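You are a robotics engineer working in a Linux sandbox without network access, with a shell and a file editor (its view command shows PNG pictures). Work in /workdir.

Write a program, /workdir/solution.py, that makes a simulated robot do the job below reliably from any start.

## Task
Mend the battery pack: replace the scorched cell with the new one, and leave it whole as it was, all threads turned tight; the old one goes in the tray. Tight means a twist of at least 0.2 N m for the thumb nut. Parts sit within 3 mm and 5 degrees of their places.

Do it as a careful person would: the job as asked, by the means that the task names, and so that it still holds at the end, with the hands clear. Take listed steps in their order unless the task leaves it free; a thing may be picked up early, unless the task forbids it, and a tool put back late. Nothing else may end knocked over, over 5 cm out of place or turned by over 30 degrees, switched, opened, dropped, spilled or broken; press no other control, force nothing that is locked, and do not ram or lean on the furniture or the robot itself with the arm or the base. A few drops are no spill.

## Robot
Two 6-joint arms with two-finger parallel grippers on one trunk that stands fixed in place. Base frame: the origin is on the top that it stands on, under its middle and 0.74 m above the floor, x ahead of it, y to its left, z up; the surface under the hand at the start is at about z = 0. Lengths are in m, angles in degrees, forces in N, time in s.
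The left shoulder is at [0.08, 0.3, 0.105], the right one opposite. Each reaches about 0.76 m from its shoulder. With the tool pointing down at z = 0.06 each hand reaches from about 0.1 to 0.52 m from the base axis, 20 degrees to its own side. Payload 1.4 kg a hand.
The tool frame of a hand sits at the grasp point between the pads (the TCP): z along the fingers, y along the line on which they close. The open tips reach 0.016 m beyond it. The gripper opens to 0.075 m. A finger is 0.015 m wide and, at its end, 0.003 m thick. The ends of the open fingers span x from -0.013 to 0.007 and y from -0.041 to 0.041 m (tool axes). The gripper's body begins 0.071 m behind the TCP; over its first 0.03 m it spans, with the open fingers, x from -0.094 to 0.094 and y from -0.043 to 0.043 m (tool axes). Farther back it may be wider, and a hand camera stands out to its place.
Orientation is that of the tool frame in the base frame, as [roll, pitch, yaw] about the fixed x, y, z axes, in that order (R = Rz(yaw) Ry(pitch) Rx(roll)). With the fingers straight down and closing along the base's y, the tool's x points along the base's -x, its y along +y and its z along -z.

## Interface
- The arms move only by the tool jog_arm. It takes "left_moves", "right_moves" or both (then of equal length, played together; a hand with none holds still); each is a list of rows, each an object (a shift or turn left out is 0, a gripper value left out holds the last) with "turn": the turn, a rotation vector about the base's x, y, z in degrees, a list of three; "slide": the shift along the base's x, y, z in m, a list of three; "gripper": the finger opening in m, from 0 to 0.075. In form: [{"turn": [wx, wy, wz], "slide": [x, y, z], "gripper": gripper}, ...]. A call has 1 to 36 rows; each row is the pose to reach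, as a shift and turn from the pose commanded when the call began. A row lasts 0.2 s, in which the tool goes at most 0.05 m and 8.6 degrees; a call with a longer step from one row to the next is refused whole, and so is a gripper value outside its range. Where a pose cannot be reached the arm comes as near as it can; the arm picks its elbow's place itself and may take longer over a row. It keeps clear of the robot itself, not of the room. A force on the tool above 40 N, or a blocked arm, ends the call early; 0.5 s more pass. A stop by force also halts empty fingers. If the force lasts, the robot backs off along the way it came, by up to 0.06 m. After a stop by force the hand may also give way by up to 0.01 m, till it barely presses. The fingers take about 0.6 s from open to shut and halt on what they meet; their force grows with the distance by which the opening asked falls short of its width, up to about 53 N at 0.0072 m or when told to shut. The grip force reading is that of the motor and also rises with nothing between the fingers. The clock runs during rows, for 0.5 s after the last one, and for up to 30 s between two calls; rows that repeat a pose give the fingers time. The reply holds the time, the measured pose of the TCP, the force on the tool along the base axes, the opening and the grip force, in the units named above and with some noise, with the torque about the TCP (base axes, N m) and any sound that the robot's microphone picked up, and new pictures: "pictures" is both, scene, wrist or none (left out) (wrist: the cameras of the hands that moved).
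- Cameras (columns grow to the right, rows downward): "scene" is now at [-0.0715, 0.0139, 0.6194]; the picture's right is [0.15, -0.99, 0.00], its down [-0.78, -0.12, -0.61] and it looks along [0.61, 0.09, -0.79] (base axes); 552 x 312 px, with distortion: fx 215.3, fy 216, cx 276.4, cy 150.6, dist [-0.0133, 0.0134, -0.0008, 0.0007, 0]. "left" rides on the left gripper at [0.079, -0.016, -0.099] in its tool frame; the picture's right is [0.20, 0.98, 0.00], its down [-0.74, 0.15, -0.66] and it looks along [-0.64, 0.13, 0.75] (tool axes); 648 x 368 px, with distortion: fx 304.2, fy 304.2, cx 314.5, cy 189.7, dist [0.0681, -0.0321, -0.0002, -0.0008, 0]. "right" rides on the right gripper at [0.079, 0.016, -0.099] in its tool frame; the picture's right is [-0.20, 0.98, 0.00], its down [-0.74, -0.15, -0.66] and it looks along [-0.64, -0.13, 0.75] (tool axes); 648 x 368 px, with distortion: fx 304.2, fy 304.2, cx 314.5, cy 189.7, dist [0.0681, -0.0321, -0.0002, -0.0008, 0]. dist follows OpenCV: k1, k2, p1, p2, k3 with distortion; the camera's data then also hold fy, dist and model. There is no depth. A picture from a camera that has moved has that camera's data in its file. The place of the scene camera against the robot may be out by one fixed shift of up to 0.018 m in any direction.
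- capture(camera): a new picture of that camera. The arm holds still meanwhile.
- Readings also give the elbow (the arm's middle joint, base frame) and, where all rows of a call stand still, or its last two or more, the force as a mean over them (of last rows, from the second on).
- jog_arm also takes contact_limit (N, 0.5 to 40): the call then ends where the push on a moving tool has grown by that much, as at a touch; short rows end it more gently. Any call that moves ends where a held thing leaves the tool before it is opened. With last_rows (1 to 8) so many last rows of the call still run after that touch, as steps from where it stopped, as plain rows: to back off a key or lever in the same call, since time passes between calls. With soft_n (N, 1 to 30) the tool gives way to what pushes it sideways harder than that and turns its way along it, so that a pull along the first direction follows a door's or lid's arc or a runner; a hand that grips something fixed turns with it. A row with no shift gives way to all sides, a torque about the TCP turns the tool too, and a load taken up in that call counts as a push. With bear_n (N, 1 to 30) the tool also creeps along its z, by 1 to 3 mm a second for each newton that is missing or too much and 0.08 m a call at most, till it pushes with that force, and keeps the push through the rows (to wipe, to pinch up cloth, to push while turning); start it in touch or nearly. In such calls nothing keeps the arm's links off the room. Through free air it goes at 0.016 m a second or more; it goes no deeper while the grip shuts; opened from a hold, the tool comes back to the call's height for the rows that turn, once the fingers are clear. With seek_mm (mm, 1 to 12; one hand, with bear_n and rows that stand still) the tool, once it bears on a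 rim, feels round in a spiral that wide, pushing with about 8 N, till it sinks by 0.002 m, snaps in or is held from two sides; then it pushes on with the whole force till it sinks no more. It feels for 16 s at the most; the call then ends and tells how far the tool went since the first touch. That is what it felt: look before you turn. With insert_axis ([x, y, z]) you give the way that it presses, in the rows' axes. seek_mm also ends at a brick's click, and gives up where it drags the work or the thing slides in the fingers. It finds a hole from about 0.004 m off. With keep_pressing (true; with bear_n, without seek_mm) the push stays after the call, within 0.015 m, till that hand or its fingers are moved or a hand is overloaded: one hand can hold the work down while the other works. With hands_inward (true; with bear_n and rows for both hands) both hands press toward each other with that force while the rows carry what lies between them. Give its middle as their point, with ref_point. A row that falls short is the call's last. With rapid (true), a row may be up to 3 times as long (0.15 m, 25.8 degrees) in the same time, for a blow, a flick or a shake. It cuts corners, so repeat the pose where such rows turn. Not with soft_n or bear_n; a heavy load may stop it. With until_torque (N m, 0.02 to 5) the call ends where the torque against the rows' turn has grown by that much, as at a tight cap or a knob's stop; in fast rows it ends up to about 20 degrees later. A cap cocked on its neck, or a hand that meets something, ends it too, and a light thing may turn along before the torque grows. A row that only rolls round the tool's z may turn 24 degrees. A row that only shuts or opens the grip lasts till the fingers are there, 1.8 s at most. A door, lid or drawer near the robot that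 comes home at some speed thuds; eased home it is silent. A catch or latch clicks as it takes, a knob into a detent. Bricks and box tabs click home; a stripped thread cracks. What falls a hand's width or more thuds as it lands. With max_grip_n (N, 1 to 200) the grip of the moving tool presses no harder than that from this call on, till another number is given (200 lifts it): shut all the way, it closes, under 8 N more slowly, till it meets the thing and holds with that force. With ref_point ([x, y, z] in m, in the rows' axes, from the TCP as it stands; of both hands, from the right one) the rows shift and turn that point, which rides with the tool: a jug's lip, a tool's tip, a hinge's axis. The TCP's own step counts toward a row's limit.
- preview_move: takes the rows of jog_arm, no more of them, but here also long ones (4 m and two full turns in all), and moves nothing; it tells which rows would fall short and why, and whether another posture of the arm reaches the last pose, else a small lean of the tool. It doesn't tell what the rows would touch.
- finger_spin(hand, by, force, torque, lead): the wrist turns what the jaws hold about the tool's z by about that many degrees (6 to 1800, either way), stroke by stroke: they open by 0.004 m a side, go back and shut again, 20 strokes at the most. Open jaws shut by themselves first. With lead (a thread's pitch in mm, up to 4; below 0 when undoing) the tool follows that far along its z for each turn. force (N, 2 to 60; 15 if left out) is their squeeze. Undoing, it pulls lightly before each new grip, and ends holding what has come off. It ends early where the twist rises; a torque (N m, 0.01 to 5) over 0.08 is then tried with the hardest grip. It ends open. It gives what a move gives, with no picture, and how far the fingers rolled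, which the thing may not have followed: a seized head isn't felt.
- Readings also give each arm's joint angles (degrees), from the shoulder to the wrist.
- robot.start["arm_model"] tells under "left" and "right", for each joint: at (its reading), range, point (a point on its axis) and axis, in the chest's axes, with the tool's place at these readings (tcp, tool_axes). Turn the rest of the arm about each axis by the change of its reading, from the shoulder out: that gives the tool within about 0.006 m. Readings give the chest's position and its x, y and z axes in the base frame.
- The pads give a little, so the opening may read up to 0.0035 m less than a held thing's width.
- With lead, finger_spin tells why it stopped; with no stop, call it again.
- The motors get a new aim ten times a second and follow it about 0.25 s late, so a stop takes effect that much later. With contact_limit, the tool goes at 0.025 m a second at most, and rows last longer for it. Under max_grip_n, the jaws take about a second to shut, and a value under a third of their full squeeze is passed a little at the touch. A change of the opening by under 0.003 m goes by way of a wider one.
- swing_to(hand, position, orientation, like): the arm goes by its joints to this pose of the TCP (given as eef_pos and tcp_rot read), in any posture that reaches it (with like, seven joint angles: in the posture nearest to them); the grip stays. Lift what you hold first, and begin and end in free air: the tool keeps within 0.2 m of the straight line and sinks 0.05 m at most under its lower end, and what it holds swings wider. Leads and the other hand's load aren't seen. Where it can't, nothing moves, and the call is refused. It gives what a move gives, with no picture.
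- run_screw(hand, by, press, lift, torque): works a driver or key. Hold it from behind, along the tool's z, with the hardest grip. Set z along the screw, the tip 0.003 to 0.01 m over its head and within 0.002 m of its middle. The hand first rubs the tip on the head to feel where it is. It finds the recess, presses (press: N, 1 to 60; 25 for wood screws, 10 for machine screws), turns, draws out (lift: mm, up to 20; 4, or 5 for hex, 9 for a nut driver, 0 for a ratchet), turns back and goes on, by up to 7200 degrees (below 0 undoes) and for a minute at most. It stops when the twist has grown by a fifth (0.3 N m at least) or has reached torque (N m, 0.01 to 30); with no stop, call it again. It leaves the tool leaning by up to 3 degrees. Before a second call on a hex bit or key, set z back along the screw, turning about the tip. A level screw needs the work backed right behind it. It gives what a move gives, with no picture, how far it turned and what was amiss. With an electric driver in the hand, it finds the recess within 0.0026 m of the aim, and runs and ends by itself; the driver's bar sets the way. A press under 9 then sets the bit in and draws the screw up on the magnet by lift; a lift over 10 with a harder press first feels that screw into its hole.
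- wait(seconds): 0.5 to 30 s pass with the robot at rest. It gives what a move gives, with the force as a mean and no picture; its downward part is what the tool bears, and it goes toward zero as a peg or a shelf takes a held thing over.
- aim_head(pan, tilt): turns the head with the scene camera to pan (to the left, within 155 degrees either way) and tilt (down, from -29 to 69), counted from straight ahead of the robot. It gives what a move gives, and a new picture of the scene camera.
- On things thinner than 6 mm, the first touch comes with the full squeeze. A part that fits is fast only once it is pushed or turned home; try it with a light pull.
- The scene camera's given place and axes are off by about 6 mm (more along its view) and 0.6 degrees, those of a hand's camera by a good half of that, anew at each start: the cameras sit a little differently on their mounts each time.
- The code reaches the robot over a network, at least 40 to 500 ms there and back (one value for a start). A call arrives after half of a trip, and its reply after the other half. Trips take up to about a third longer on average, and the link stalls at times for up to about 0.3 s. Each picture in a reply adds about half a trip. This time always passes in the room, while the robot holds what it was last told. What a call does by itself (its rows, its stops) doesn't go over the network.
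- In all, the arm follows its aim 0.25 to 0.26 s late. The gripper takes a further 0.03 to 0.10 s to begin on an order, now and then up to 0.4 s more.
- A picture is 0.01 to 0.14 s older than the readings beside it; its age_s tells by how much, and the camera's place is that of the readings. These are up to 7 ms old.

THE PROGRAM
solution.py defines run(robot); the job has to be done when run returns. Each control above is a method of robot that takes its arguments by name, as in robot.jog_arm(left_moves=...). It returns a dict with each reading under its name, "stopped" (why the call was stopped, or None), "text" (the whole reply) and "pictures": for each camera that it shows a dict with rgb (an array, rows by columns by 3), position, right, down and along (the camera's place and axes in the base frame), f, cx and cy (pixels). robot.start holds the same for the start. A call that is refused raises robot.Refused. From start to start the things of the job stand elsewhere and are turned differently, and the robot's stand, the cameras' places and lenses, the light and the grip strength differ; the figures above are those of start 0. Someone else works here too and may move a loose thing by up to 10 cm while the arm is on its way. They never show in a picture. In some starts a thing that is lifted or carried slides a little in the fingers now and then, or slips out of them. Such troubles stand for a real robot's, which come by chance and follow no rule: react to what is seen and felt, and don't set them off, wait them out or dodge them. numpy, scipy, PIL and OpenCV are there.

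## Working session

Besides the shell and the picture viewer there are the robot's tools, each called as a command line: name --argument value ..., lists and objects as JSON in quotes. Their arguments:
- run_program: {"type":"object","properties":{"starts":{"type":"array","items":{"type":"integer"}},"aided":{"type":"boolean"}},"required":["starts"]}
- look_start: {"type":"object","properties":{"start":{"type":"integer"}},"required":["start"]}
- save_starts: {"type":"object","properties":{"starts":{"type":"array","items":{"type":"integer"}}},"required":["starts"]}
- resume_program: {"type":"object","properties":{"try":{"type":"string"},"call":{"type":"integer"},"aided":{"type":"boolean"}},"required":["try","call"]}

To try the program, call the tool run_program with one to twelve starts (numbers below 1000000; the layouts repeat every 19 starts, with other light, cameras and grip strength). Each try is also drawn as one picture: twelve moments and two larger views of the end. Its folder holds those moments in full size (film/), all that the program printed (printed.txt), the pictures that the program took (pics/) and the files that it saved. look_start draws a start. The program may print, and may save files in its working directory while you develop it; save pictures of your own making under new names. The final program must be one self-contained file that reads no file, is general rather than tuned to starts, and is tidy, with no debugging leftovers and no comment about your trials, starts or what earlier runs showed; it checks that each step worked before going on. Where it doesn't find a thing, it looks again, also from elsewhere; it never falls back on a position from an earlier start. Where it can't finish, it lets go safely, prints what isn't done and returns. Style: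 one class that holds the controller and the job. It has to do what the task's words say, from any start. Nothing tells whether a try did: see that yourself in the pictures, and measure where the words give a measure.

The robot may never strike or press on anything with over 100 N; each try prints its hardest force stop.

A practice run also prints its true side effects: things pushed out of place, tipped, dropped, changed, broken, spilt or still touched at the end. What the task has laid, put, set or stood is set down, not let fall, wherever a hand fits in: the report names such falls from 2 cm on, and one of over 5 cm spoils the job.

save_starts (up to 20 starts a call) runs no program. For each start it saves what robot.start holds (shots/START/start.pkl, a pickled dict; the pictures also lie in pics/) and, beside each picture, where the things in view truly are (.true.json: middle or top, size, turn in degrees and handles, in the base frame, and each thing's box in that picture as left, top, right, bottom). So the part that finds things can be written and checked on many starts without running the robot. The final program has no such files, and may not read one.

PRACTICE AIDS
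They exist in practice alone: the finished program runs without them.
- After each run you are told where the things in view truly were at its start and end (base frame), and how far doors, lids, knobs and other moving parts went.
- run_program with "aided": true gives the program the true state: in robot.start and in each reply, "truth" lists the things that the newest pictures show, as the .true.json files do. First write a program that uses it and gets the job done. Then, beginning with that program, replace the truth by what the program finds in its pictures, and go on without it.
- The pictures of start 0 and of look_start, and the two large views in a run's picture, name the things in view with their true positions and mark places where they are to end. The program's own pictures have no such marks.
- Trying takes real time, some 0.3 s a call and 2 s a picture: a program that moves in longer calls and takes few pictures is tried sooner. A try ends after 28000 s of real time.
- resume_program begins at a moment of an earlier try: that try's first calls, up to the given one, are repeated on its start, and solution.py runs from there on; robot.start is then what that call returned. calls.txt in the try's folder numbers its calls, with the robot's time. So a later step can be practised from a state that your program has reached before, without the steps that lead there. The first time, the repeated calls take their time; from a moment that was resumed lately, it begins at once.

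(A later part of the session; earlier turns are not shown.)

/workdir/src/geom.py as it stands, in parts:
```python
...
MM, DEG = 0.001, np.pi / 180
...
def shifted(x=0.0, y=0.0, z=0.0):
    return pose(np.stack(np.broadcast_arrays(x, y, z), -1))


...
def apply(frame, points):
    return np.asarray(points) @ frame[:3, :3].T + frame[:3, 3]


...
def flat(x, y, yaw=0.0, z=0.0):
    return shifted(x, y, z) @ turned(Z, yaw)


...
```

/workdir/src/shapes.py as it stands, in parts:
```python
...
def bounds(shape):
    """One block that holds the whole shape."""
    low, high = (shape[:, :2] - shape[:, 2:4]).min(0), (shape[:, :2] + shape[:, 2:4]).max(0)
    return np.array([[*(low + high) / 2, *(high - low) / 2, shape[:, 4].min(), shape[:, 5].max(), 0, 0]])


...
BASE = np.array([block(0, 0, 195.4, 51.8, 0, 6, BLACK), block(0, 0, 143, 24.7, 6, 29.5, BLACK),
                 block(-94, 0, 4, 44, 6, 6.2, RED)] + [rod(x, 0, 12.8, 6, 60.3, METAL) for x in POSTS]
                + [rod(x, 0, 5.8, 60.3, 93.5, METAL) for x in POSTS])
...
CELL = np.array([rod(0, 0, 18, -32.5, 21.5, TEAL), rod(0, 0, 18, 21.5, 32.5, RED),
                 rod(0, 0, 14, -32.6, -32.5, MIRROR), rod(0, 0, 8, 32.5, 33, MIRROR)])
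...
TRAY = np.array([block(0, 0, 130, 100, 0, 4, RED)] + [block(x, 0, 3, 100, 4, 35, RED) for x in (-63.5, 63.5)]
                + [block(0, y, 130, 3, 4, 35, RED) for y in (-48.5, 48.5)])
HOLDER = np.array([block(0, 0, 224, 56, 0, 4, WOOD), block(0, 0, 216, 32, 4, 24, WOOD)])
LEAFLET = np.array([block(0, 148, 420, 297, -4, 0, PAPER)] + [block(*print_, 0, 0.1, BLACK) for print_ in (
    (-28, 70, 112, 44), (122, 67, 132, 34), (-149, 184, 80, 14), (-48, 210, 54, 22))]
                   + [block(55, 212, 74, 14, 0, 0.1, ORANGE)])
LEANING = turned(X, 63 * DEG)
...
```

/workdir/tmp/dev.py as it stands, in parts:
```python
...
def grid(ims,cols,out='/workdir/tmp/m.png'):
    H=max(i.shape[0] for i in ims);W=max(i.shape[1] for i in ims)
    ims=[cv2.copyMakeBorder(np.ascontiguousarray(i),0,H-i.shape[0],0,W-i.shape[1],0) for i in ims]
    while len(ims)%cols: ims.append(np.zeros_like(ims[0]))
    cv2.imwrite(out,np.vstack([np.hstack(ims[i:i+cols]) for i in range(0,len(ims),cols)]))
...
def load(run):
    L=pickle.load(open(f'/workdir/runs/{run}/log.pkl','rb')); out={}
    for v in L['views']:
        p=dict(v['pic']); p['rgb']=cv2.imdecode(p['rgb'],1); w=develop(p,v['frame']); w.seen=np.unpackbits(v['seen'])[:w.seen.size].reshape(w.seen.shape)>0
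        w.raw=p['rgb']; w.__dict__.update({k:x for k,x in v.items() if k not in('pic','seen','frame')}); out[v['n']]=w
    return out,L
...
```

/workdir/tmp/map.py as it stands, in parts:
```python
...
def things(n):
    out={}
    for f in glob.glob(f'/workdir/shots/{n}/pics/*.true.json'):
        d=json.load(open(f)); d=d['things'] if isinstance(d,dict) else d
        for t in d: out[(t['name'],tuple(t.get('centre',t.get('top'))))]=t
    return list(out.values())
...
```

```bash
cd /workdir; ls tmp runs; cat tmp/map.py; cat tmp/t11.py; cat tmp/t12.py; cat tmp/fake.py; cat tmp/dev.py
```

```text
runs:
002_start1
003_start17
004_start16
005_start16
006_start16
007_start10
007_start15
007_start16
008_start10
008_start16
009_start10
009_start16
010_start10
010_start15
010_start16
011_start15
012_start15

tmp:
a.txt
b.txt
base.py
d16.pkl
dbg.py
dev.py
e1.py
e2.py
e3.py
e4.py
e5.py
fake.py
fits.pkl
fits2.pkl
kin.py
m.png
m2.png
m3.png
map.py
mk.py
mont.py
scenes0.png
scenes1.png
t1.py
t10.py
t11.py
t12.py
t2.py
t3.py
t4.py
t5.py
t6.py
t7.py
t8.py
t9.py
tab.py
top.py
tri.py
import json,glob,cv2,numpy as np
def things(n):
    out={}
    for f in glob.glob(f'/workdir/shots/{n}/pics/*.true.json'):
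        d=json.load(open(f)); d=d['things'] if isinstance(d,dict) else d
        for t in d: out[(t['name'],tuple(t.get('centre',t.get('top'))))]=t
    return list(out.values())
S=330
def px(p): return (int(200-p[1]*S),int(300-p[0]*S))
def canvas(n):
    im=np.full((330,400,3),235,np.uint8)
    for y in (0.3,-0.3):
        for r in (0.05,0.16,0.40): cv2.circle(im,px((0.06,y)),int(r*S),(170,170,170),1)
    for t in things(n):
        c=t.get('centre',t.get('top')); a=np.radians(t['yaw']); R=np.array([[np.cos(a),-np.sin(a)],[np.sin(a),np.cos(a)]])
        P=np.array([[1,1],[1,-1],[-1,-1],[-1,1]])*np.array(t['size'][:2])/2@R.T+c[:2]
        col={'tray':(0,0,220),'leaflet':(120,120,120),'cell holder':(60,160,200),'pack base':(0,0,0),'new cell':(200,160,0)}.get(t['name'])
        if col is None:
            if t['name'] in('cell','scorched cell','thumb nut','cell spacer','contact board'): continue
            col=(255,0,255); print(n,t['name'],c,t['size'])
        cv2.polylines(im,[np.array([px(p) for p in P])],True,col,2)
        if t['name']=='pack base': cv2.circle(im,px(c[:2]-R[:,0]*0.09),4,(0,0,255),-1)
    cv2.putText(im,str(n),(5,20),0,0.7,(0,0,0),2); cv2.rectangle(im,(0,0),(399,329),(0,0,0),1)
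    return im
if __name__=='__main__':
    ims=[canvas(n) for n in range(19)]+[np.zeros((330,400,3),np.uint8)]
    cv2.imwrite('/workdir/tmp/m.png',np.vstack([np.hstack(ims[i:i+5]) for i in range(0,20,5)]))
exec(open('/workdir/tmp/dev.py').read())
from map import things
PACK=np.vstack([BASE,lifted(LID,0,LID_SEAT)]+[lifted(NUT,x,NUT_SEAT) for x in POSTS]+[[rod(x,0,18,29.5,61,SLEEVE)] for x in SLOTS])
def hide_arms(v,s):
    ball=np.stack(combine([-1,1],[-1,1],[-1,1]),-1)*0.036
    for side,y in(('left',.3),('right',-.3)):
        foot=np.array(s['chest position'])+[0.06,y,0]; fr=links(foot,backward(foot,toolframe(s,side)))
        P=[foot*[1,1,0]]+[f[:3,3] for f in fr[1:5]]+[apply(fr[6],[-0.044,0,-0.11])]
        for a,b in zip(P,P[1:]): hide(v,np.vstack([a+ball,b+ball]),grey=True)
        hide(v,apply(fr[6],HULL[(HULL[:,2]>-0.11)&(HULL[:,0]<0.02)]),grey=True)
ims=[]
def dr(im,v,shape,F,col):
    px=project(v,apply(F,outline(shape,Z,0.008)[0]))
    for p in px: cv2.circle(im,(int(p[0]),int(p[1])),0,col,-1)
for n in map(int,sys.argv[1:]):
    s=pickle.load(open(f'shots/{n}/start.pkl','rb')); p=s['pictures']['scene']; v=develop(p,camera_frame(p)); hide_arms(v,s); t0=time.time()
    T={t['name']:t for t in things(n) if 'centre' in t and (t['name']!='cell' or t['centre'][2]<0.035)}
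    im=draw(v,[],1)[::-1,::-1].copy(); out=[]
    def rep(name,F,sc,shape,sym,off=0):
        t=T.get(name); dr(im,v,shape,F,(0,255,255))
        if t is None: out.append(name+' none'); return
        c=apply(flat(*t['centre'][:2],t['yaw']*DEG),[0,off,0]); d=(F[:2,3]-c[:2])*1000; a=(heading(F)/DEG-t['yaw']+sym/2)%sym-sym/2
        out.append('%s %.2f (%3.0f %3.0f %3.0f)%s'%(name[-4:],sc,*d,a,'**' if np.hypot(*d)>40 or abs(a)>12 else '  '))
    for name,shape,paint,rest,sym in(('tray',TRAY,RED,np.eye(4),180),('pack base',PACK,GREEN,np.eye(4),180),('cell holder',HOLDER,WOOD,np.eye(4),180),('cell',CELL,TEAL,shifted(z=0.0325),1e-6)):
        if name=='cell':
            F,sc=search(v,LEAFLET,flat(0.55,0,-np.pi/2)@LEANING,0.35,np.arange(-80,81,8)*DEG); F,sc=search(v,LEAFLET,F,0.015,np.arange(-6,7,2)*DEG); rep('leaflet',F,sc,LEAFLET,360,-0.0965)
            hide(v,apply(F,skin(LEAFLET)[skin(LEAFLET)[:,1]>0.02]),0)
        F,sc=scan(v,shape,paint,[rest]); rep(name,F,sc,shape,sym)
        if 1: hide(v,apply(F,outline(shape,Z,0.008)[0]),1)
    print('%2d'%n,' '.join(out),'%.0fs'%(time.time()-t0),flush=True); cv2.putText(im,str(n),(5,20),0,0.7,(255,255,0),2); ims.append(im)
grid(ims[:20],4,'/workdir/tmp/m%s.png'%('' if int(sys.argv[1])<19 else '2'))
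exec(open('/workdir/tmp/dev.py').read())
def packshape(v):
    f=dict(v.fitted); f['base']=BASE
    for k,x in enumerate(SLOTS):
        c=SCORCHED if k==3 else CELL; f['cell %d'%k]=lifted(upended(c) if k%2 else c,x,CELL_SEAT+(0 if 'lid' in f else 1))
    for k in (0,1):
        if 'nut %d'%k in f: f['nut %d'%k]=lifted(NUT,POSTS[k],f['nut %d'%k][1,4]*1000)
    return np.vstack(list(f.values()))
if __name__=='__main__':
  ims=[]
  for run in ('010_start16','010_start10'):
    V,L=load(run)
    for n,v in V.items():
        if v.pack is None: continue
        pk=[(packshape(v),v.pack)]; held=[(v.held.shape,v.frame@inverse(v.mount)@v.held.frame)] if v.held else []
        for t in v.truth or []:
            if 'centre' not in t: continue
            c=np.array(t['centre']); F=None
            if t['name']=='thumb nut' and c[2]<0.02: F,sh=flat(*c[:2]),NUT
            if t['name']=='cell' and c[2]<0.035: F,sh=shifted(*c[:2],0.0325),CELL
            if t['name']=='cell spacer' and c[2]<0.02: F,sh=flat(*c[:2],t['yaw']*DEG),LID
            if F is None or not visible(v,project(v,c[None]))[0] or (sh is CELL and 8<n<85): continue
            G=shifted(0.006,-0.005)@F; t0=time.time()
            g,sc=search(v,sh,G,0.015,[0] if sh is not LID else np.arange(-8,9,4)*DEG,pk+held)
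            f=fit(v,sh,g,spread(8,8,1.5,0.7,0.7,4),pk+held,reaches=(5,4,3,2))
            print(run[-2:],n,t['name'],'dist %.0f'%(np.linalg.norm(c-v.frame[:3,3])*1000),'search %.2f'%sc,show(difference(g,F))[:2],'fit %.2f'%f.support,f.count,show(difference(f.frame,F)),'%.2fs'%(time.time()-t0))
            if sh is NUT or len(ims)%3==0: ims.append(crop(v,c,40,3,[f]))
  grid(ims[:48],8)
# kinematic stand-in for quick syntax checks: perfect arm, constant picture
import pickle,sys,json,glob,copy,numpy as np
sys.path.insert(0,'/workdir/tmp')
G={}; exec(open('/workdir/solution.py').read(),G)
from scipy.spatial.transform import Rotation
from map import things
class R:
    class Refused(Exception): pass
    def __init__(s,n):
        s.start=pickle.load(open(f'/workdir/shots/{n}/start.pkl','rb')); s.start['truth']=[t for t in things(n) if 'centre' in t]; s.r=dict(s.start)
    def jog_arm(s,**k):
        for h in('left','right'):
            if h+'_moves' in k:
                m=k[h+'_moves']; assert len(m)<=36
                s.r[h+'_eef_pos']=(np.array(s.r[h+'_eef_pos'])+m[-1]['slide']).tolist()
                s.r[h+'_tcp_rot']=(Rotation.from_rotvec(m[-1]['turn'],degrees=True)*Rotation.from_euler('xyz',s.r[h+'_tcp_rot'],degrees=True)).as_euler('xyz',degrees=True).tolist()
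                for r in m:
                    if 'gripper' in r: s.r[h+'_finger_gap']=r['gripper'] or 0.024
                s.r['time_s']+=0.2*len(m)+0.7
        s.r['stopped']=None; s.r['text']=''; return dict(s.r)
    def capture(s,**k): s.r['stopped']=None; s.r['text']=''; return dict(s.r)
    def wait(s,**k): s.r['right_mean force']=0; return s.capture()
D=G['Dev']; D.fit_pack=lambda s,v,*a,**k: G['Record'](support=0.0,count=0,frame=s.pack); D.save=lambda s:None
G['run'](R(int(sys.argv[1])))
import pickle,sys,time
for f in ('geom','kin','model','shapes','vision'): exec(open(f'/workdir/src/{f}.py').read())
def camframe(p): return pose(p['position'],Rotation.from_matrix(np.c_[p['right'],p['down'],p['along']]).as_matrix())
def toolframe(r,h): return pose(r[h+'_eef_pos'],Rotation.from_euler('xyz',r[h+'_tcp_rot'],degrees=True).as_matrix())
def draw(view,res,sc=2,crop=None):
    im=(np.clip(view.rgb*0.6,0,1)**0.8*255).astype(np.uint8)[:,:,::-1].copy(); im[~view.seen]=(im[~view.seen]*0.7+[50,0,0]).astype(np.uint8)
    im=cv2.resize(im,None,fx=sc,fy=sc,interpolation=cv2.INTER_CUBIC)
    for r in res:
        if not hasattr(r,'edges'): continue
        px=project(view,apply(r.frame,r.edges.points))
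        for p,s,m in zip(px,r.sure,r.miss):
            c=(0,255,255) if s>0.15 and abs(m)<1 else (255,0,255)
            cv2.circle(im,(int(((p[0]+.5)*sc-.5)*8),int(((p[1]+.5)*sc-.5)*8)),6,c,-1,cv2.LINE_AA,3)
    return im[::-1,::-1]
def grid(ims,cols,out='/workdir/tmp/m.png'):
    H=max(i.shape[0] for i in ims);W=max(i.shape[1] for i in ims)
    ims=[cv2.copyMakeBorder(np.ascontiguousarray(i),0,H-i.shape[0],0,W-i.shape[1],0) for i in ims]
    while len(ims)%cols: ims.append(np.zeros_like(ims[0]))
    cv2.imwrite(out,np.vstack([np.hstack(ims[i:i+cols]) for i in range(0,len(ims),cols)]))
np.set_printoptions(precision=2,suppress=True,linewidth=170)
def show(d): return np.r_[d[:3]*1000,np.degrees(d[3:])].round(2)
def bundle(views,frames,build,par,free,iters=4,reaches=(4,3,2,2),others=None):
    """build(par)->shape (or list per view); refine par[free] and the frames"""
    par=dict(par); frames=list(frames)
    for it in range(iters):
        n=len(free); H=np.eye(n)/2.0**2; g=np.zeros(n); fits=[]
        for k,v in enumerate(views):
            sh=np.array(build(par,k)); f=fit(v,sh,frames[k],spread(10,10,10,5,5,5),reaches=(reaches[it],)*2,others=others[k] if others else ()); frames[k]=f.frame; fits.append(f)
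            if f.count<30: continue
            e=f.edges; S=sh[e.solids]
            c=np.c_[S[:,:2],S[:,4]]; h=np.c_[S[:,2:4],S[:,5]-S[:,4]]; u=(e.points-c)/h
            now=project(v,apply(f.frame,e.points)); miss=((f.goal-now)*f.across).sum(1)
            Jp=[]
            for name in free:
                q=dict(par); q[name]+=0.01; S=np.array(build(q,k))[e.solids]
                pts=np.c_[S[:,:2],S[:,4]]+u*np.c_[S[:,2:4],S[:,5]-S[:,4]]
                Jp.append(((project(v,apply(f.frame,pts))-now)*f.across).sum(1)/0.01)
            Jp=np.array(Jp).T
            Jf=np.stack([((project(v,apply(nudged(f.frame,1e-5*d),e.points))-now)*f.across).sum(1)/1e-5 for d in np.eye(6)],1)
            w=f.sure*(1-(miss/(reaches[it]+0.3)).clip(-1,1)**2)**2
            A=Jf.T@(w[:,None]*Jf)+np.eye(6)*1e2; B=Jf.T@(w[:,None]*Jp)
            H+=Jp.T@(w[:,None]*Jp)-B.T@np.linalg.solve(A,B); g+=Jp.T@(w*miss)-B.T@np.linalg.solve(A,Jf.T@(w*miss))
        d=np.linalg.solve(H,g)
        for name,x in zip(free,d): par[name]+=x
        print('it',it,'support',np.round([f.support for f in fits],2))
    sd=np.sqrt(np.diag(np.linalg.inv(H)))
    print(', '.join(f'{n}={par[n]:.2f}({s:.2f})' for n,s in zip(free,sd)))
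    return par,fits
def load(run):
    L=pickle.load(open(f'/workdir/runs/{run}/log.pkl','rb')); out={}
    for v in L['views']:
        p=dict(v['pic']); p['rgb']=cv2.imdecode(p['rgb'],1); w=develop(p,v['frame']); w.seen=np.unpackbits(v['seen'])[:w.seen.size].reshape(w.seen.shape)>0
        w.raw=p['rgb']; w.__dict__.update({k:x for k,x in v.items() if k not in('pic','seen','frame')}); out[v['n']]=w
    return out,L
def plain(v,sc=1): 
    im=draw(v,[],sc).copy(); cv2.putText(im,str(v.n),(5,20),0,0.7,(255,255,0),2); return im
def crop(v,point,half=40,sc=6,res=()):
    c=np.rint(project(v,np.array([point]))[0]).astype(int); im=draw(v,res,sc)[::-1,::-1]
    im=cv2.copyMakeBorder(np.ascontiguousarray(im),*[half*sc]*4,0); c=c.clip(0,[647,367])
    o=np.ascontiguousarray(im[c[1]*sc:(c[1]+2*half)*sc,c[0]*sc:(c[0]+2*half)*sc][::-1,::-1])
    d=apply(inverse(v.frame),point)[2]; cv2.line(o,(10,30),(10+int(0.01/d*v.lens[0,0]*sc),30),(255,255,0),2); cv2.putText(o,str(v.n),(5,20),0,0.6,(255,255,0),1); return o
```

View /workdir/start0/pics/000_scene.png

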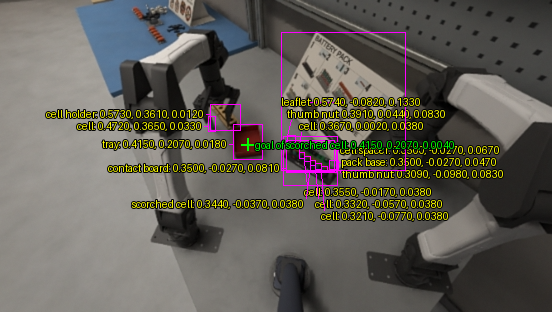

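```bash
cd /workdir; cat > tmp/lay.py <<'EOF'
exec(open('/workdir/tmp/dev.py').read())
from map import things
S=420
def px(p): return (int(250-p[1]*S),int(370-p[0]*S))
def poly(im,shape,F,col):
    b=bounds(shape)[0]; P=apply(F,np.array([[b[0]+i*b[2],b[1]+j*b[3],0] for i,j in((1,1),(1,-1),(-1,-1),(-1,1))]))
    cv2.polylines(im,[np.array([px(p) for p in P])],True,col,1)
def true_things(n):
    out={}
    for t in things(n):
        if 'centre' not in t: continue
        fr=lambda z=0: flat(*t['centre'][:2],t['yaw']*DEG,z)
        if t['name']=='pack base': out['pack']=(BASE,fr())
        if t['name']=='tray': out['tray']=(TRAY,fr())
        if t['name']=='cell holder': out['holder']=(HOLDER,fr())
        if t['name']=='leaflet': out['leaflet']=(LEAFLET,fr()@shifted(y=-0.0965)@LEANING)
        if t['name']=='cell' and t['centre'][2]<0.035: out['new cell']=(CELL,fr(0.0325))
    return out
if __name__=='__main__':
    ims=[]
    for n in range(19):
        im=np.full((400,500,3),235,np.uint8); T=true_things(n); s=pickle.load(open(f'shots/{n}/start.pkl','rb'))
        for y in (0.3,-0.3):
            for r in (0.05,0.2,0.39): cv2.circle(im,px((0.06,y)),int(r*S),(190,190,190),1)
        for k,(sh,F) in T.items(): poly(im,sh,F,{'pack':(0,0,0),'tray':(0,0,220),'holder':(60,160,200),'leaflet':(120,120,120),'new cell':(200,160,0)}[k])
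        cv2.circle(im,px(apply(T['pack'][1],[-0.09,0,0])),4,(0,0,255),-1)
        for h in('left','right'): cv2.circle(im,px(s[h+'_eef_pos']),5,(0,160,0),1)
        cv2.putText(im,str(n),(5,20),0,0.7,(0,0,0),2); cv2.rectangle(im,(0,0),(499,399),(0,0,0),1); ims.append(im)
        f=np.array([0.06,0.3 if n in(0,1,5,8,12,18) else -0.3]); r=lambda p: np.linalg.norm(p[:2]-f)
        P=T['pack'][1]; print(n,'nuts r %.2f %.2f'%tuple(r(apply(P,[x,0,0])) for x in(-.082,.082)),' '.join('%s %.2f'%(k,r(T[k][1][:3,3])) for k in('tray','new cell') if k in T))
    grid(ims,4)
EOF
python3 tmp/lay.py
```

```text
0 nuts r 0.42 0.47 tray 0.37 new cell 0.42
1 nuts r 0.30 0.32 tray 0.49 new cell 0.35
2 nuts r 0.43 0.28 tray 0.40 new cell 0.20
3 nuts r 0.25 0.34 tray 0.40 new cell 0.31
4 nuts r 0.30 0.44 tray 0.40 new cell 0.21
5 nuts r 0.35 0.38 tray 0.47 new cell 0.45
6 nuts r 0.36 0.44 tray 0.40 new cell 0.17
7 nuts r 0.39 0.39 tray 0.45 new cell 0.17
8 nuts r 0.37 0.32 tray 0.40 new cell 0.52
9 nuts r 0.24 0.40 tray 0.38 new cell 0.16
10 nuts r 0.23 0.31 tray 0.44 new cell 0.39
11 nuts r 0.32 0.47 tray 0.39 new cell 0.31
12 nuts r 0.33 0.47 tray 0.51 new cell 0.39
13 nuts r 0.37 0.44 tray 0.45 new cell 0.30
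14 nuts r 0.33 0.46 tray 0.41 new cell 0.22
15 nuts r 0.23 0.30 tray 0.37 new cell 0.35
16 nuts r 0.28 0.23 tray 0.45 new cell 0.39
17 nuts r 0.43 0.27 tray 0.58 new cell 0.25
18 nuts r 0.41 0.50 tray 0.51 new cell 0.39
```

View /workdir/tmp/m.png

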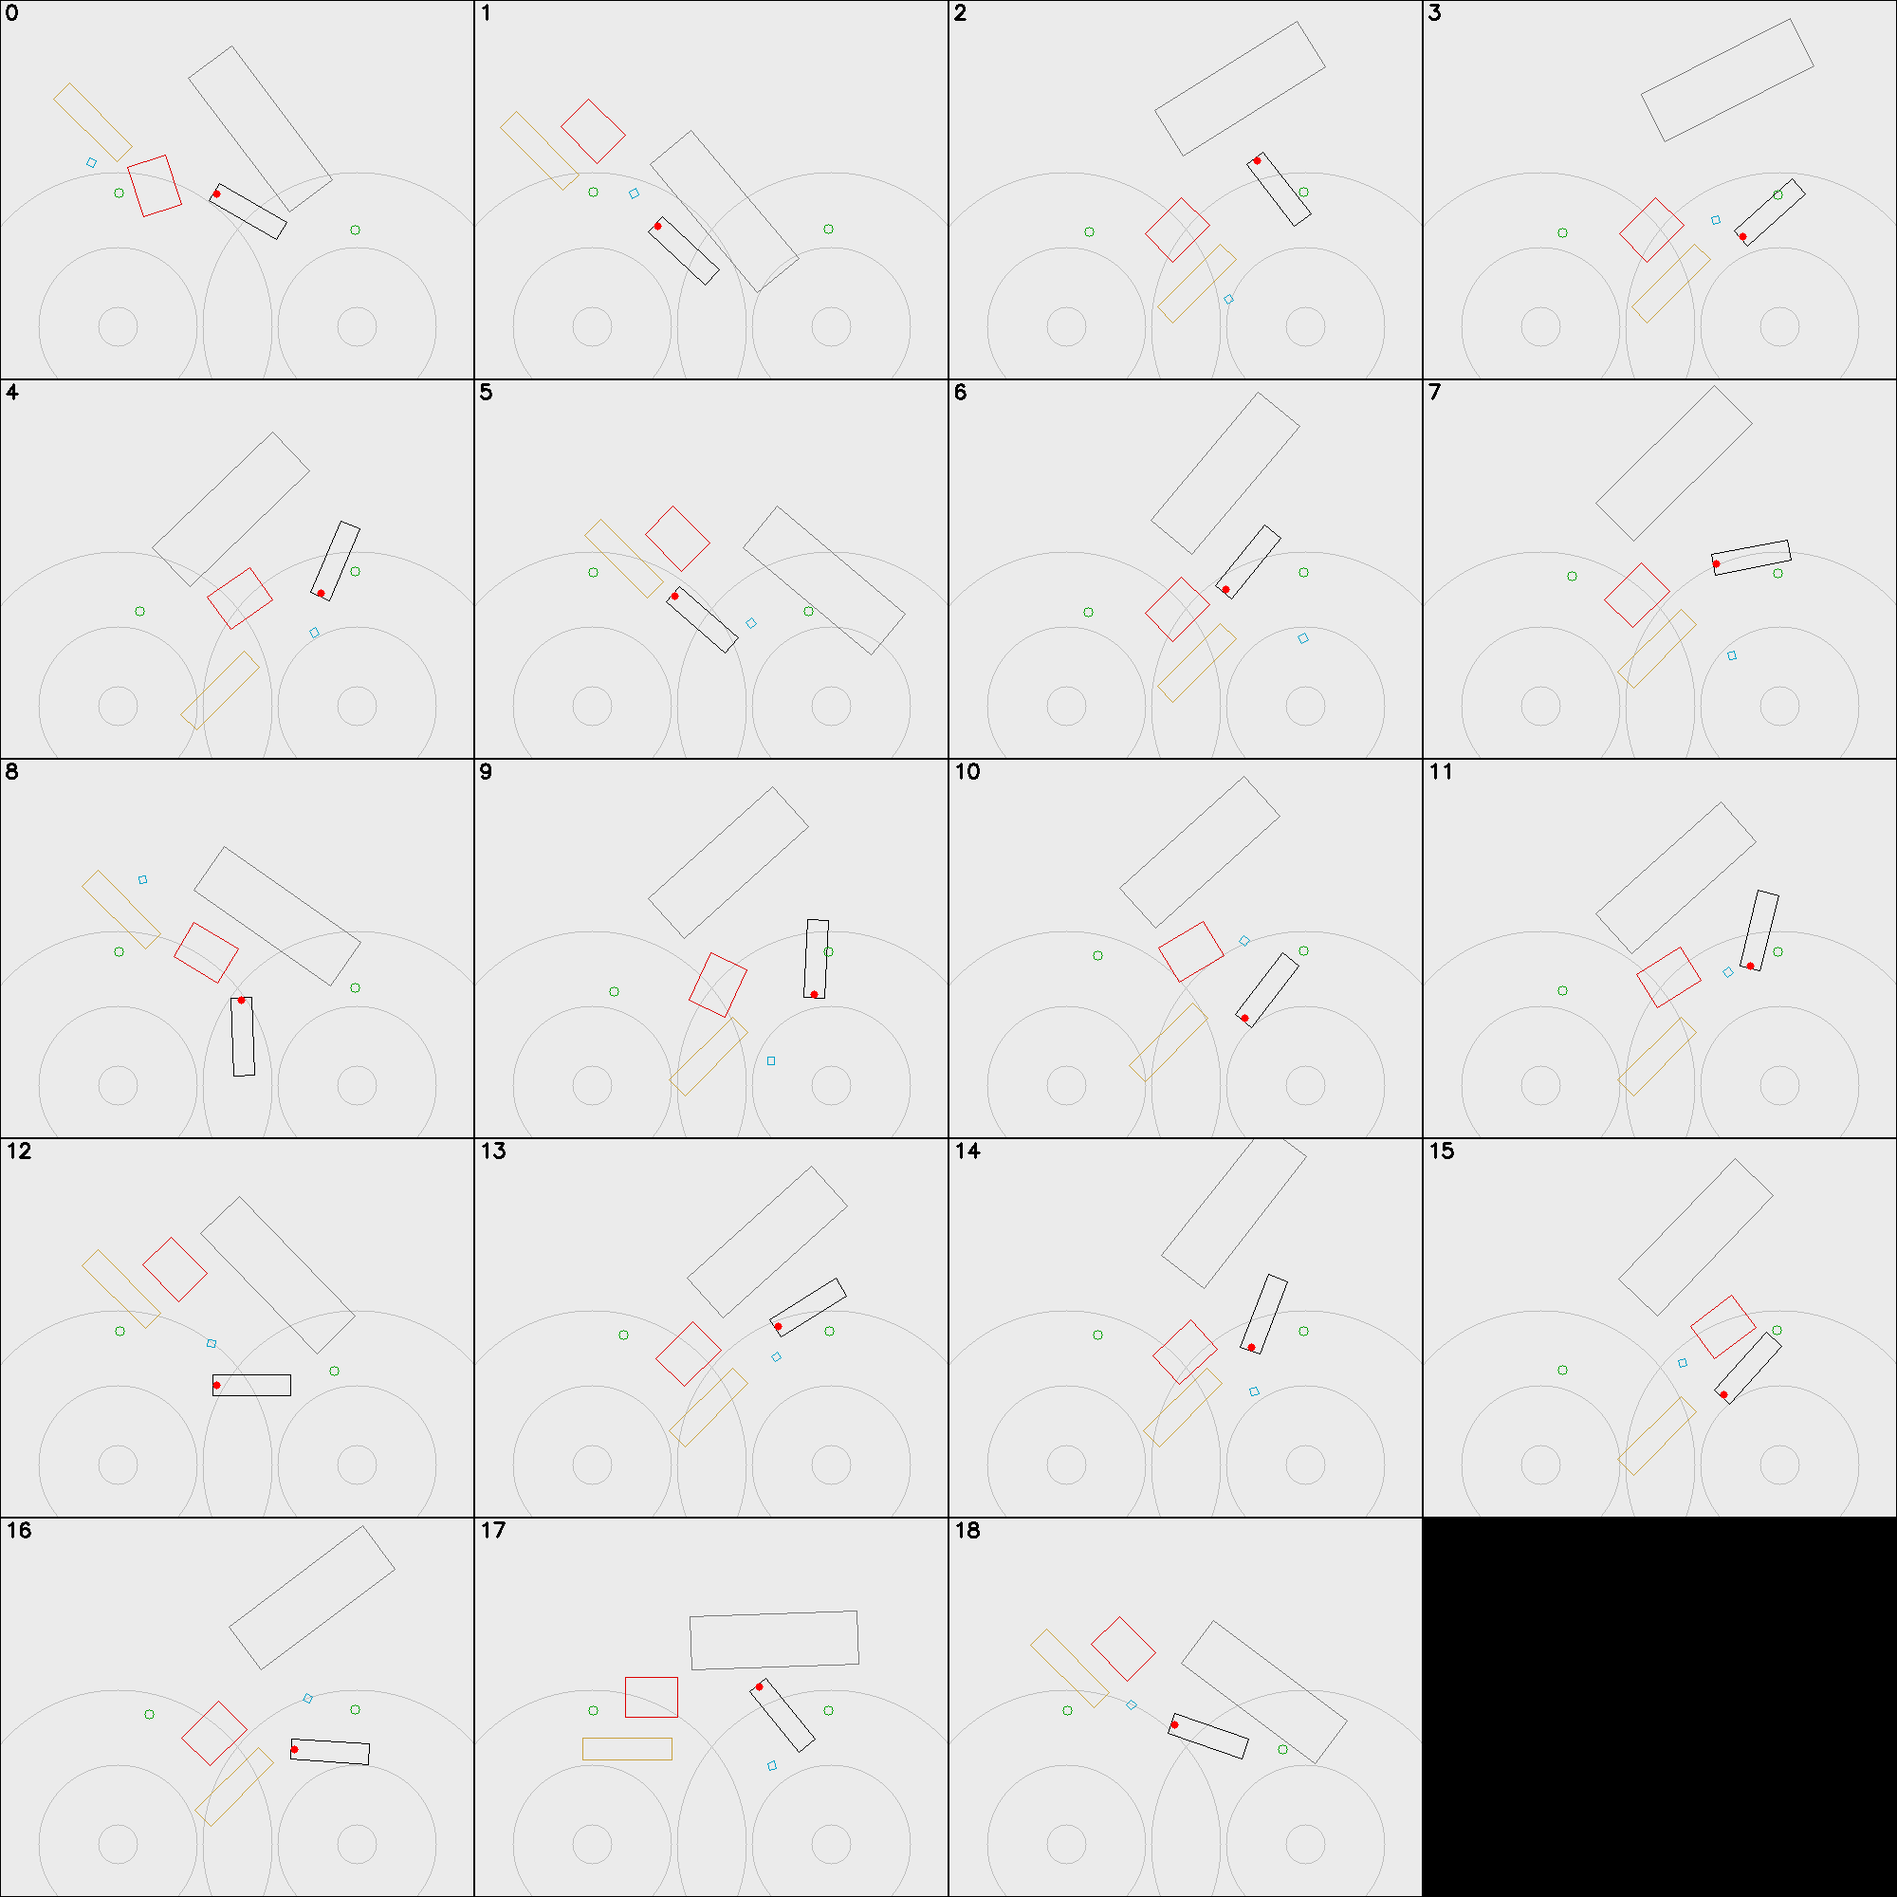

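```bash
cd /workdir; cat tmp/e4.py; head -c 3500 runs/010_start16/printed.txt; echo ...; tail -n 32 runs/010_start16/printed.txt | cut -c1-220
```

```text
def tighten_test(s):
    x=POSTS[0]
    s.travel(s.over(s.on_pack(x,NUT_SEAT+42),110*DEG),grip=0.034); s.watch_pack()
    g=s.over(s.on_pack(x,NUT_SEAT+23.5),110*DEG); s.move(g); s.settle(g,tries=1); s.grip(0.022)
    s.follow(s.stroke(0,0.3,1),0.036,s.stroke(0,0.6,-1,5),0.022,rapid=True); s.follow(s.stroke(0,1,1),rapid=True); s.watch_pack(); s.truth('thumb nut','pack base')
    s.grip(0.036); s.grip(0,5)
    for k in range(3):
        s.follow(s.stroke(0,0.6-0.3*k,-1),rapid=True); s.st('light'); s.unsettle(0.002,5); s.watch_pack(); s.truth('thumb nut','pack base')
        s.follow(0.036,s.stroke(0,0,1,5),rapid=True); s.grip(0,5)
    s.mark('light')
    roll=-110
    for force in (10,10,20,20,35,35,35,53,53,53,53):
        s.grip(0,force)
        s.follow(s.joints_for(s.over(s.on_pack(x,NUT_SEAT+22+np.zeros(5)),(roll+np.linspace(3,15,5))*DEG))); roll+=15
        s.call('wait',seconds=0.5); s.st('force %d'%force); print(s.reading('mean force'),np.degrees(s.joints())); s.unsettle(0.003,8); s.watch_pack(); s.truth('thumb nut','pack base')
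    s.grip(0.036); s.st('open')
def job(s):
    s.true_survey(); s.use('right'); s.look(calibrate=True)
    s.travel(s.over(s.on_pack(0,130),0)); s.watch_pack(0.03,calibrate=True)
    s.travel(s.over(s.on_pack(0,130),-70*DEG)); s.watch_pack()
    if abs(heading(s.pack)/DEG+42)<2.5: return tighten_test(s)
    for post in (0,1):
        s.unscrew(post); s.truth('thumb nut','pack base'); s.mark('off%d'%post)
        s.park('nut %d'%post); s.look(); s.truth('thumb nut'); print(s.things['nut %d'%post].frame[:3,3])
    s.mark('nuts')
    grasps=shifted(np.array([20,-20])*MM,0,18*MM)@downward(np.array([0,np.pi]))
    lid=s.pack@shifted(z=LID_SEAT*MM); grasp=grasps[np.argmax(slack(s.joints_for(lid@grasps)))]
    s.travel(raised(lid@grasp,0.035),grip=0.042); s.watch_pack()
    lid=s.pack@shifted(z=LID_SEAT*MM); s.move(raised(lid@grasp,0.004)); s.watch_pack(); s.settle(s.pack@shifted(z=(LID_SEAT+1)*MM)@grasp)
    s.hold(LID,s.pack@shifted(z=(LID_SEAT+1)*MM)); s.watch_pack(); del s.fitted['lid']; s.mark('lid gripped')
    for k in range(4):
        s.move(raised(s.tool(),0.011),pace=0.004); s.watch_pack(); s.truth('pack base','cell spacer','contact board','cell')
    s.park('lid'); s.look(); s.truth('cell spacer','contact board'); s.mark('lid')
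    for x,roll in ((0,0),(40,70),(-40,-70),(0,105),(0,-105)):
        s.travel(s.over(s.on_pack(x,120),roll*DEG),grip=0.06); s.watch_pack(); s.truth('pack base','cell','scorched cell')
#2 t=3 r=3 travel to [ 293. -233.  130.] [ 16.   3. 100.  77.   0.  -0.] room 20 miss [ 0.6  0.5  0.9 -0.2 -0.6  0.1]
#3 t=3 r=5 pack 0.87 813 [ 4.2  4.7  0.7  0.8 -2.1 -3.5] off [ 0.   0.1  2.  -0.1 -0. ] play [ 0.  0.  0.  0. -0. -0.] at [ 292.7 -232.3] -97.5
#4 t=8 r=8 travel to [ 293. -232.  130.] [ 27.  -6. 109.  75.   0. -69.] room 20 miss [ 1.3 -0.5  0.3 -0.3  0.1  0.5]
#5 t=8 r=10 pack 0.93 620 [-1.8 -2.6  1.7 -0.2 -0.1  0. ] off [-0.2  0.2  2.2 -0.1 -1.9] play [-0.   0.1  0.  -0.1  0.1 -0. ] at [ 292.6 -233. ] -95.5
#6 t=16 r=17 travel to [ 301. -151.  117.] [ 24.  -2. 108.  73.  -0. 109.] room 7 miss [ 0.3 -0.8  0.3  0.4 -0.5 -0.8]
#7 t=16 r=19 pack 0.83 508 [ 0.   1.4  0.6  0.5 -0.2 -0. ] off [-0.3  0.1  2.5 -0.2 -2.5] play [ 0.   0.2 -0.   0.  -0.2 -0. ] at [ 293.1 -232.8] -95.0
#8 t=19 r=21 move miss [-0.2  1.1 -0.3  0.1  0.  -0. ] F [-1.2, -0.2, -2.2]
#9 t=20 r=22 move miss [-1.8  0.9 -0.4  0.   0.3  0. ] F [-1.5, 0.6, -0.7]
#10 t=21 r=25 grip(0.022,) tool [ 301.2 -151.7   98.5] F [-1.0, -0.9, 0.3] [0.02, -0.01, 0.09] gap 0.0238 10.3
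#13 t=32 r=58 pack 0.78 345 [ 0.2 -0.3  0.2  0.2 -0.1 -0.1] off [-0.4  0.1  2.7 -0.3 -2.7] play [ 0.1  0.1  0.   0.  -0.2 -0. ] at [ 293.1 -233.2] -94.8
#16 t=43 r=86 pack 0.77 331 [-0.   1.   0.1  0.2  0.   0. ] off [-0.4  0.1  2.7 -0.4 -2.8] play [ 0.   0.1  0.1  0.  -0.2 -0. ] at [ 293.4 -233. ] -94.8
#19 t=54 r=114 pack 0.78 347 [-0.2 -0.4  0.   0.1  0.1  0.3] off [-0.4  0.1  2.8 -0.5 -2.9] play [ 0.1  0.1  0.1 -0.1 -0.3  0.1] at [ 293.7 -233.3] -94.5
#22 t=66 r=138 pack 0.76 332 [ 0.1  0.4 -0.1  0.1  0.1 -0.1] off [-0.4  0.1  2.8 -0.5 -2.9] play [ 0.1  0.   0.1 -0.1 -0.3  0. ] at [ 294.1 -233.3] -94.5
#25 t=77 r=157 pack 0.78 355 [ 0.3  0.3  0.  -0.3  0.1 -0.1] off [-0.5  0.1  2.8 -0.5 -2.9] play [-0.1 -0.   0.1 -0.1 -0.1 -0. ] at [ 294.7 -232.7] -94.7
#28 t=88 r=178 pack 0.76 337 [-0.5 -0.4 -0.1  0.2 -0.   0.2] off [-0.5  0.1  2.8 -0.6 -3. ] play [ 0.1  0.1 -0.  -0.  -0.2  0.1] at [ 294.4 -233.1] -94.4
#31 t=100 r=199 pack 0.76 347 [-0.2  0.4  0.2  0.1 -0.2  0.4] off [-0.5  0.1  2.8 -0.6 -3. ] play [-0.   0.1 -0.   0.1 -0.2  0. ] at [ 293.6 -233.3] -94.2
#34 t=111 r=220 pack 0.78 350 [ 0.3  0.3 -0.   0.  -0.1  0.1] off [-0.5  0.1  2.8 -0.6 -3. ] play [-0.1  0.1  0.   0.1 -0.1 -0. ] at [ 293.4 -233.1] -94.1
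#37 t=123 r=241 pack 0.76 346 [-0.5  0.7 -0.1  0.1  0.1  0.3] off [-0.5  0.1  2.9 -0.6 -3. ] play [-0.1  0.1  0.   0.1 -0.2  0.1] at [ 293.4 -232.9] -93.8
#39 t=130 r=259 grip(0, 30) tool [ 299.4 -151.9  106.1] F [1.8, -0.4, 1.3] [-0.06, 0.0, 0.01] gap 0.0235 28.2
#40 t=132 r=262 move miss [-1.  -1.3  1.8 -0.2 -0.  -0.2] F [0.1, 1.1, -0.7]
#41 t=132 r=264 pack 0.87 374 [ 1.2 -2.3  1.4 -0.2 -0.1  0.2] off [-0.3  0.1  2.8 -0.6 -3. ] play [ 0.1  0.1  0.1 -0.1  0.   0.2] at [ 293.5 -233. ] -93.7
    truth base(293,-232,47 y-93 t0) nut(298,-148,107 y108 t0) nut(289,-314,83 y-93 t0)
#41 t=132 r=264 MARK off0
#42 t=138 r=269 travel to [ 160. -121.   45.] [ 69.  -5. 126.  57.   1. -22.] room 16 miss [ 2.4 -0.6 -1.6  0.   0.1 -0.2]
#43 t=140 r=272 move miss [ 0.5  0.6 -2.1  0.   0.1 -0.1] F [-0.9, -3.1, 2.3]
#44 t=141 r=273 grip(0.0375,) tool [ 159.9 -121.3   25.9] F [-1.1, -0.1, 1.6] [-0.02, -0.01, -0.01] gap 0.0372 0.2
#45 t=143 r=274 move miss [-2.2 -2.1  2.9 -0.4  0.2  0. ] F [-0.1, 0.7, 0.2]
    truth nut(159,-123,8 y47 t0)
[ 0.16 -0.12  0.  ]
#48 t=153 r=280 travel to [ 288. -315.  117.] [-17. -16. 119.  74.   1. 109.] room 7 miss [ 2.   1.9  0.5  0.1  0.2 -0.2]
#49 t=153 r=283 pack 0.61 ...
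#97 t=324 r=603 pack 0.84 119 [ 0.   0.1 -1.8  0.4 -0.1  0. ] off [-0.  -0.1  2.5 -0.2 -3.9] play [-0.3 -0.1 -0.2  0.1  0.1 -0.1] at [ 293.4 -230. ] -92.1
#97 t=324 r=603 MARK lid gripped
#98 t=327 r=607 move miss [-0.8  0.5  0.4  0.2 -0.3  0.1] F [-3.0, -1.9, -2.2]
#99 t=327 r=608 pack 0.97 92 [-0.  -1.9  0.5  0.4  0.2 -0.1] off [-0.  -0.1  2.5 -0.2 -3.9] play [ 0.1 -0.1 -0.1 -0.1 -0.   0.1] at [ 293.5 -230.1] -92.1
    truth cell(295,-173,39 y-93 t0) cell(293,-196,39 y-92 t180) cell(292,-219,39 y-92 t0) cell(427,-178,33 y152 t0) cell(291,-266,38 y-91 t0) cell(290,-288,38 y-91 t180) spacer(293,-231,78 y-92 t0) board(293,-231,92 y-92
#100 t=330 r=611 move miss [-0.4 -0.7  1.1  0.1 -0.1 -0.1] F [-0.2, -1.9, -1.7]
#101 t=330 r=613 pack 1.00 72 [ 0.6 -0.  -0.   0.   0.   0.2] off [-0.  -0.1  2.5 -0.2 -3.9] play [-0.1 -0.  -0.  -0.  -0.   0.1] at [ 293.5 -230.1] -92.1
    truth cell(294,-196,39 y-92 t180) cell(293,-219,39 y-92 t0) cell(291,-266,39 y-91 t0) spacer(293,-231,88 y-92 t1) board(293,-230,102 y-92 t1)
#102 t=332 r=616 move miss [ 0.1  0.2 -0.3 -0.1  0.2  0.1] F [-1.4, -1.5, -2.8]
#103 t=332 r=617 pack 1.00 69 [-0.4  0.   0.  -0.  -0.  -0.1] off [-0.  -0.1  2.5 -0.2 -3.9] play [-0.1 -0.  -0.  -0.  -0.   0. ] at [ 293.4 -230. ] -92.1
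    truth cell(290,-288,39 y-91 t180) spacer(293,-230,99 y-92 t0) board(293,-230,113 y-92 t0)
#104 t=335 r=620 move miss [-0.2 -0.5 -0.3 -0.1  0.  -0.1] F [-1.1, -0.7, -2.2]
#105 t=335 r=621 pack 1.00 67 [-0.1  0.   0.  -0.  -0.  -0. ] off [-0.  -0.1  2.5 -0.2 -3.9] play [-0.1 -0.  -0.  -0.  -0.  -0. ] at [ 293.4 -230. ] -92.1
    truth spacer(293,-230,110 y-92 t0) board(293,-230,124 y-92 t0)
#106 t=342 r=630 travel to [ 455. -333.   38.] [-8. 36. 76. 66. -1. 35.] room 19 miss [ 0.4 -0.4 -0.1  0.6 -0.5  0.1]
#107 t=344 r=633 move miss [-0.4  1.4 -1.   0.3 -0.1  0. ] F [-5.5, 1.5, -1.8]
#108 t=346 r=634 grip(0.0407,) tool [ 455.7 -334.1   17.1] F [-1.3, -0.1, 0.3] [-0.06, -0.03, -0.02] gap 0.0407 0.1
#109 t=347 r=635 move miss [-0.8 -0.1  1.1 -0.1 -0.4 -0.1] F [2.1, -0.2, 0.0]
    truth spacer(440,-321,6 y140 t0) board(440,-321,20 y140 t0)
#110 t=347 r=637 MARK lid
#111 t=352 r=639 travel to [ 293. -230.  120.] [ 17.   1. 104.  73.   1.  -0.] room 10 miss [ 0.6  0.7 -1.5 -0.6 -0.4  0.5]
#112 t=352 r=640 pack 0.74 575 [ 0.   0.4 -1.6 -0.1 -0.   0.2] off [-0.  -0.   2.5 -0.2 -3.9] play [-0.2 -0.1 -0.3  0.3  0.1  0. ] at [ 293.2 -230. ] -92.1
    truth old(292,-243,39 y-92 t180)
#113 t=357 r=643 travel to [ 292. -270.  120.] [ -3.  -7. 111.  74.   0.  70.] room 10 miss [ 0.5 -2.1 -3.1  0.  -0.2 -1.1]
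#114 t=357 r=644 pack 0.87 334 [ 0.3 -1.  -0.7 -0.9 -0.1 -0.1] off [-0.  -0.   2.4 -0.2 -3.9] play [-0.3  0.1 -0.   0.   0.4 -0.3] at [ 293.2 -229.8] -92.1
#115 t=365 r=648 travel to [ 295. -190.  120.] [ 34.  -3. 109.  72.   1. -71.] room 10 miss [-0.2  3.6  3.7 -0.3 -0.6  0.8]
#116 t=365 r=650 pack 0.83 337 [-0.1  0.4 -0.5  1.   0.3  0.1] off [ 0.1 -0.   2.4 -0.2 -3.9] play [ 0.4  0.1  0.  -0.1 -0.5  0.5] at [ 293.2 -230. ] -92.1
#117 t=373 r=654 travel to [ 293. -230.  120.] [  6. -11. 114.  75.   0. 105.] room 10 miss [-1.  -2.8 -2.7 -0.1 -0.2 -0.7]
#118 t=373 r=655 pack 0.78 330 [ 0.7  0.7 -0.4 -0.3  0.3 -0.1] off [ 0.  -0.2  2.5 -0.2 -3.9] play [-0.1 -0.3  0.1  0.  -0.  -0.2] at [ 293.5 -229.9] -92.1
#120 t=383 r=661 travel to [ 293. -230.  120.] [  27.  -13.  117.   74.    0. -105.] room 10 miss [ 1.5  1.1  1.3 -0.1 -0.   0.7]
#121 t=383 r=662 pack 0.82 243 [ 0.1 -0.3 -0.6  0.4  0.3 -0. ] off [ 0.1 -0.2  2.5 -0.2 -3.9] play [ 0.4 -0.1 -0.   0.  -0.2  0.4] at [ 293.6 -230. ] -92.1
#121 t=383 r=662 MARK end
```

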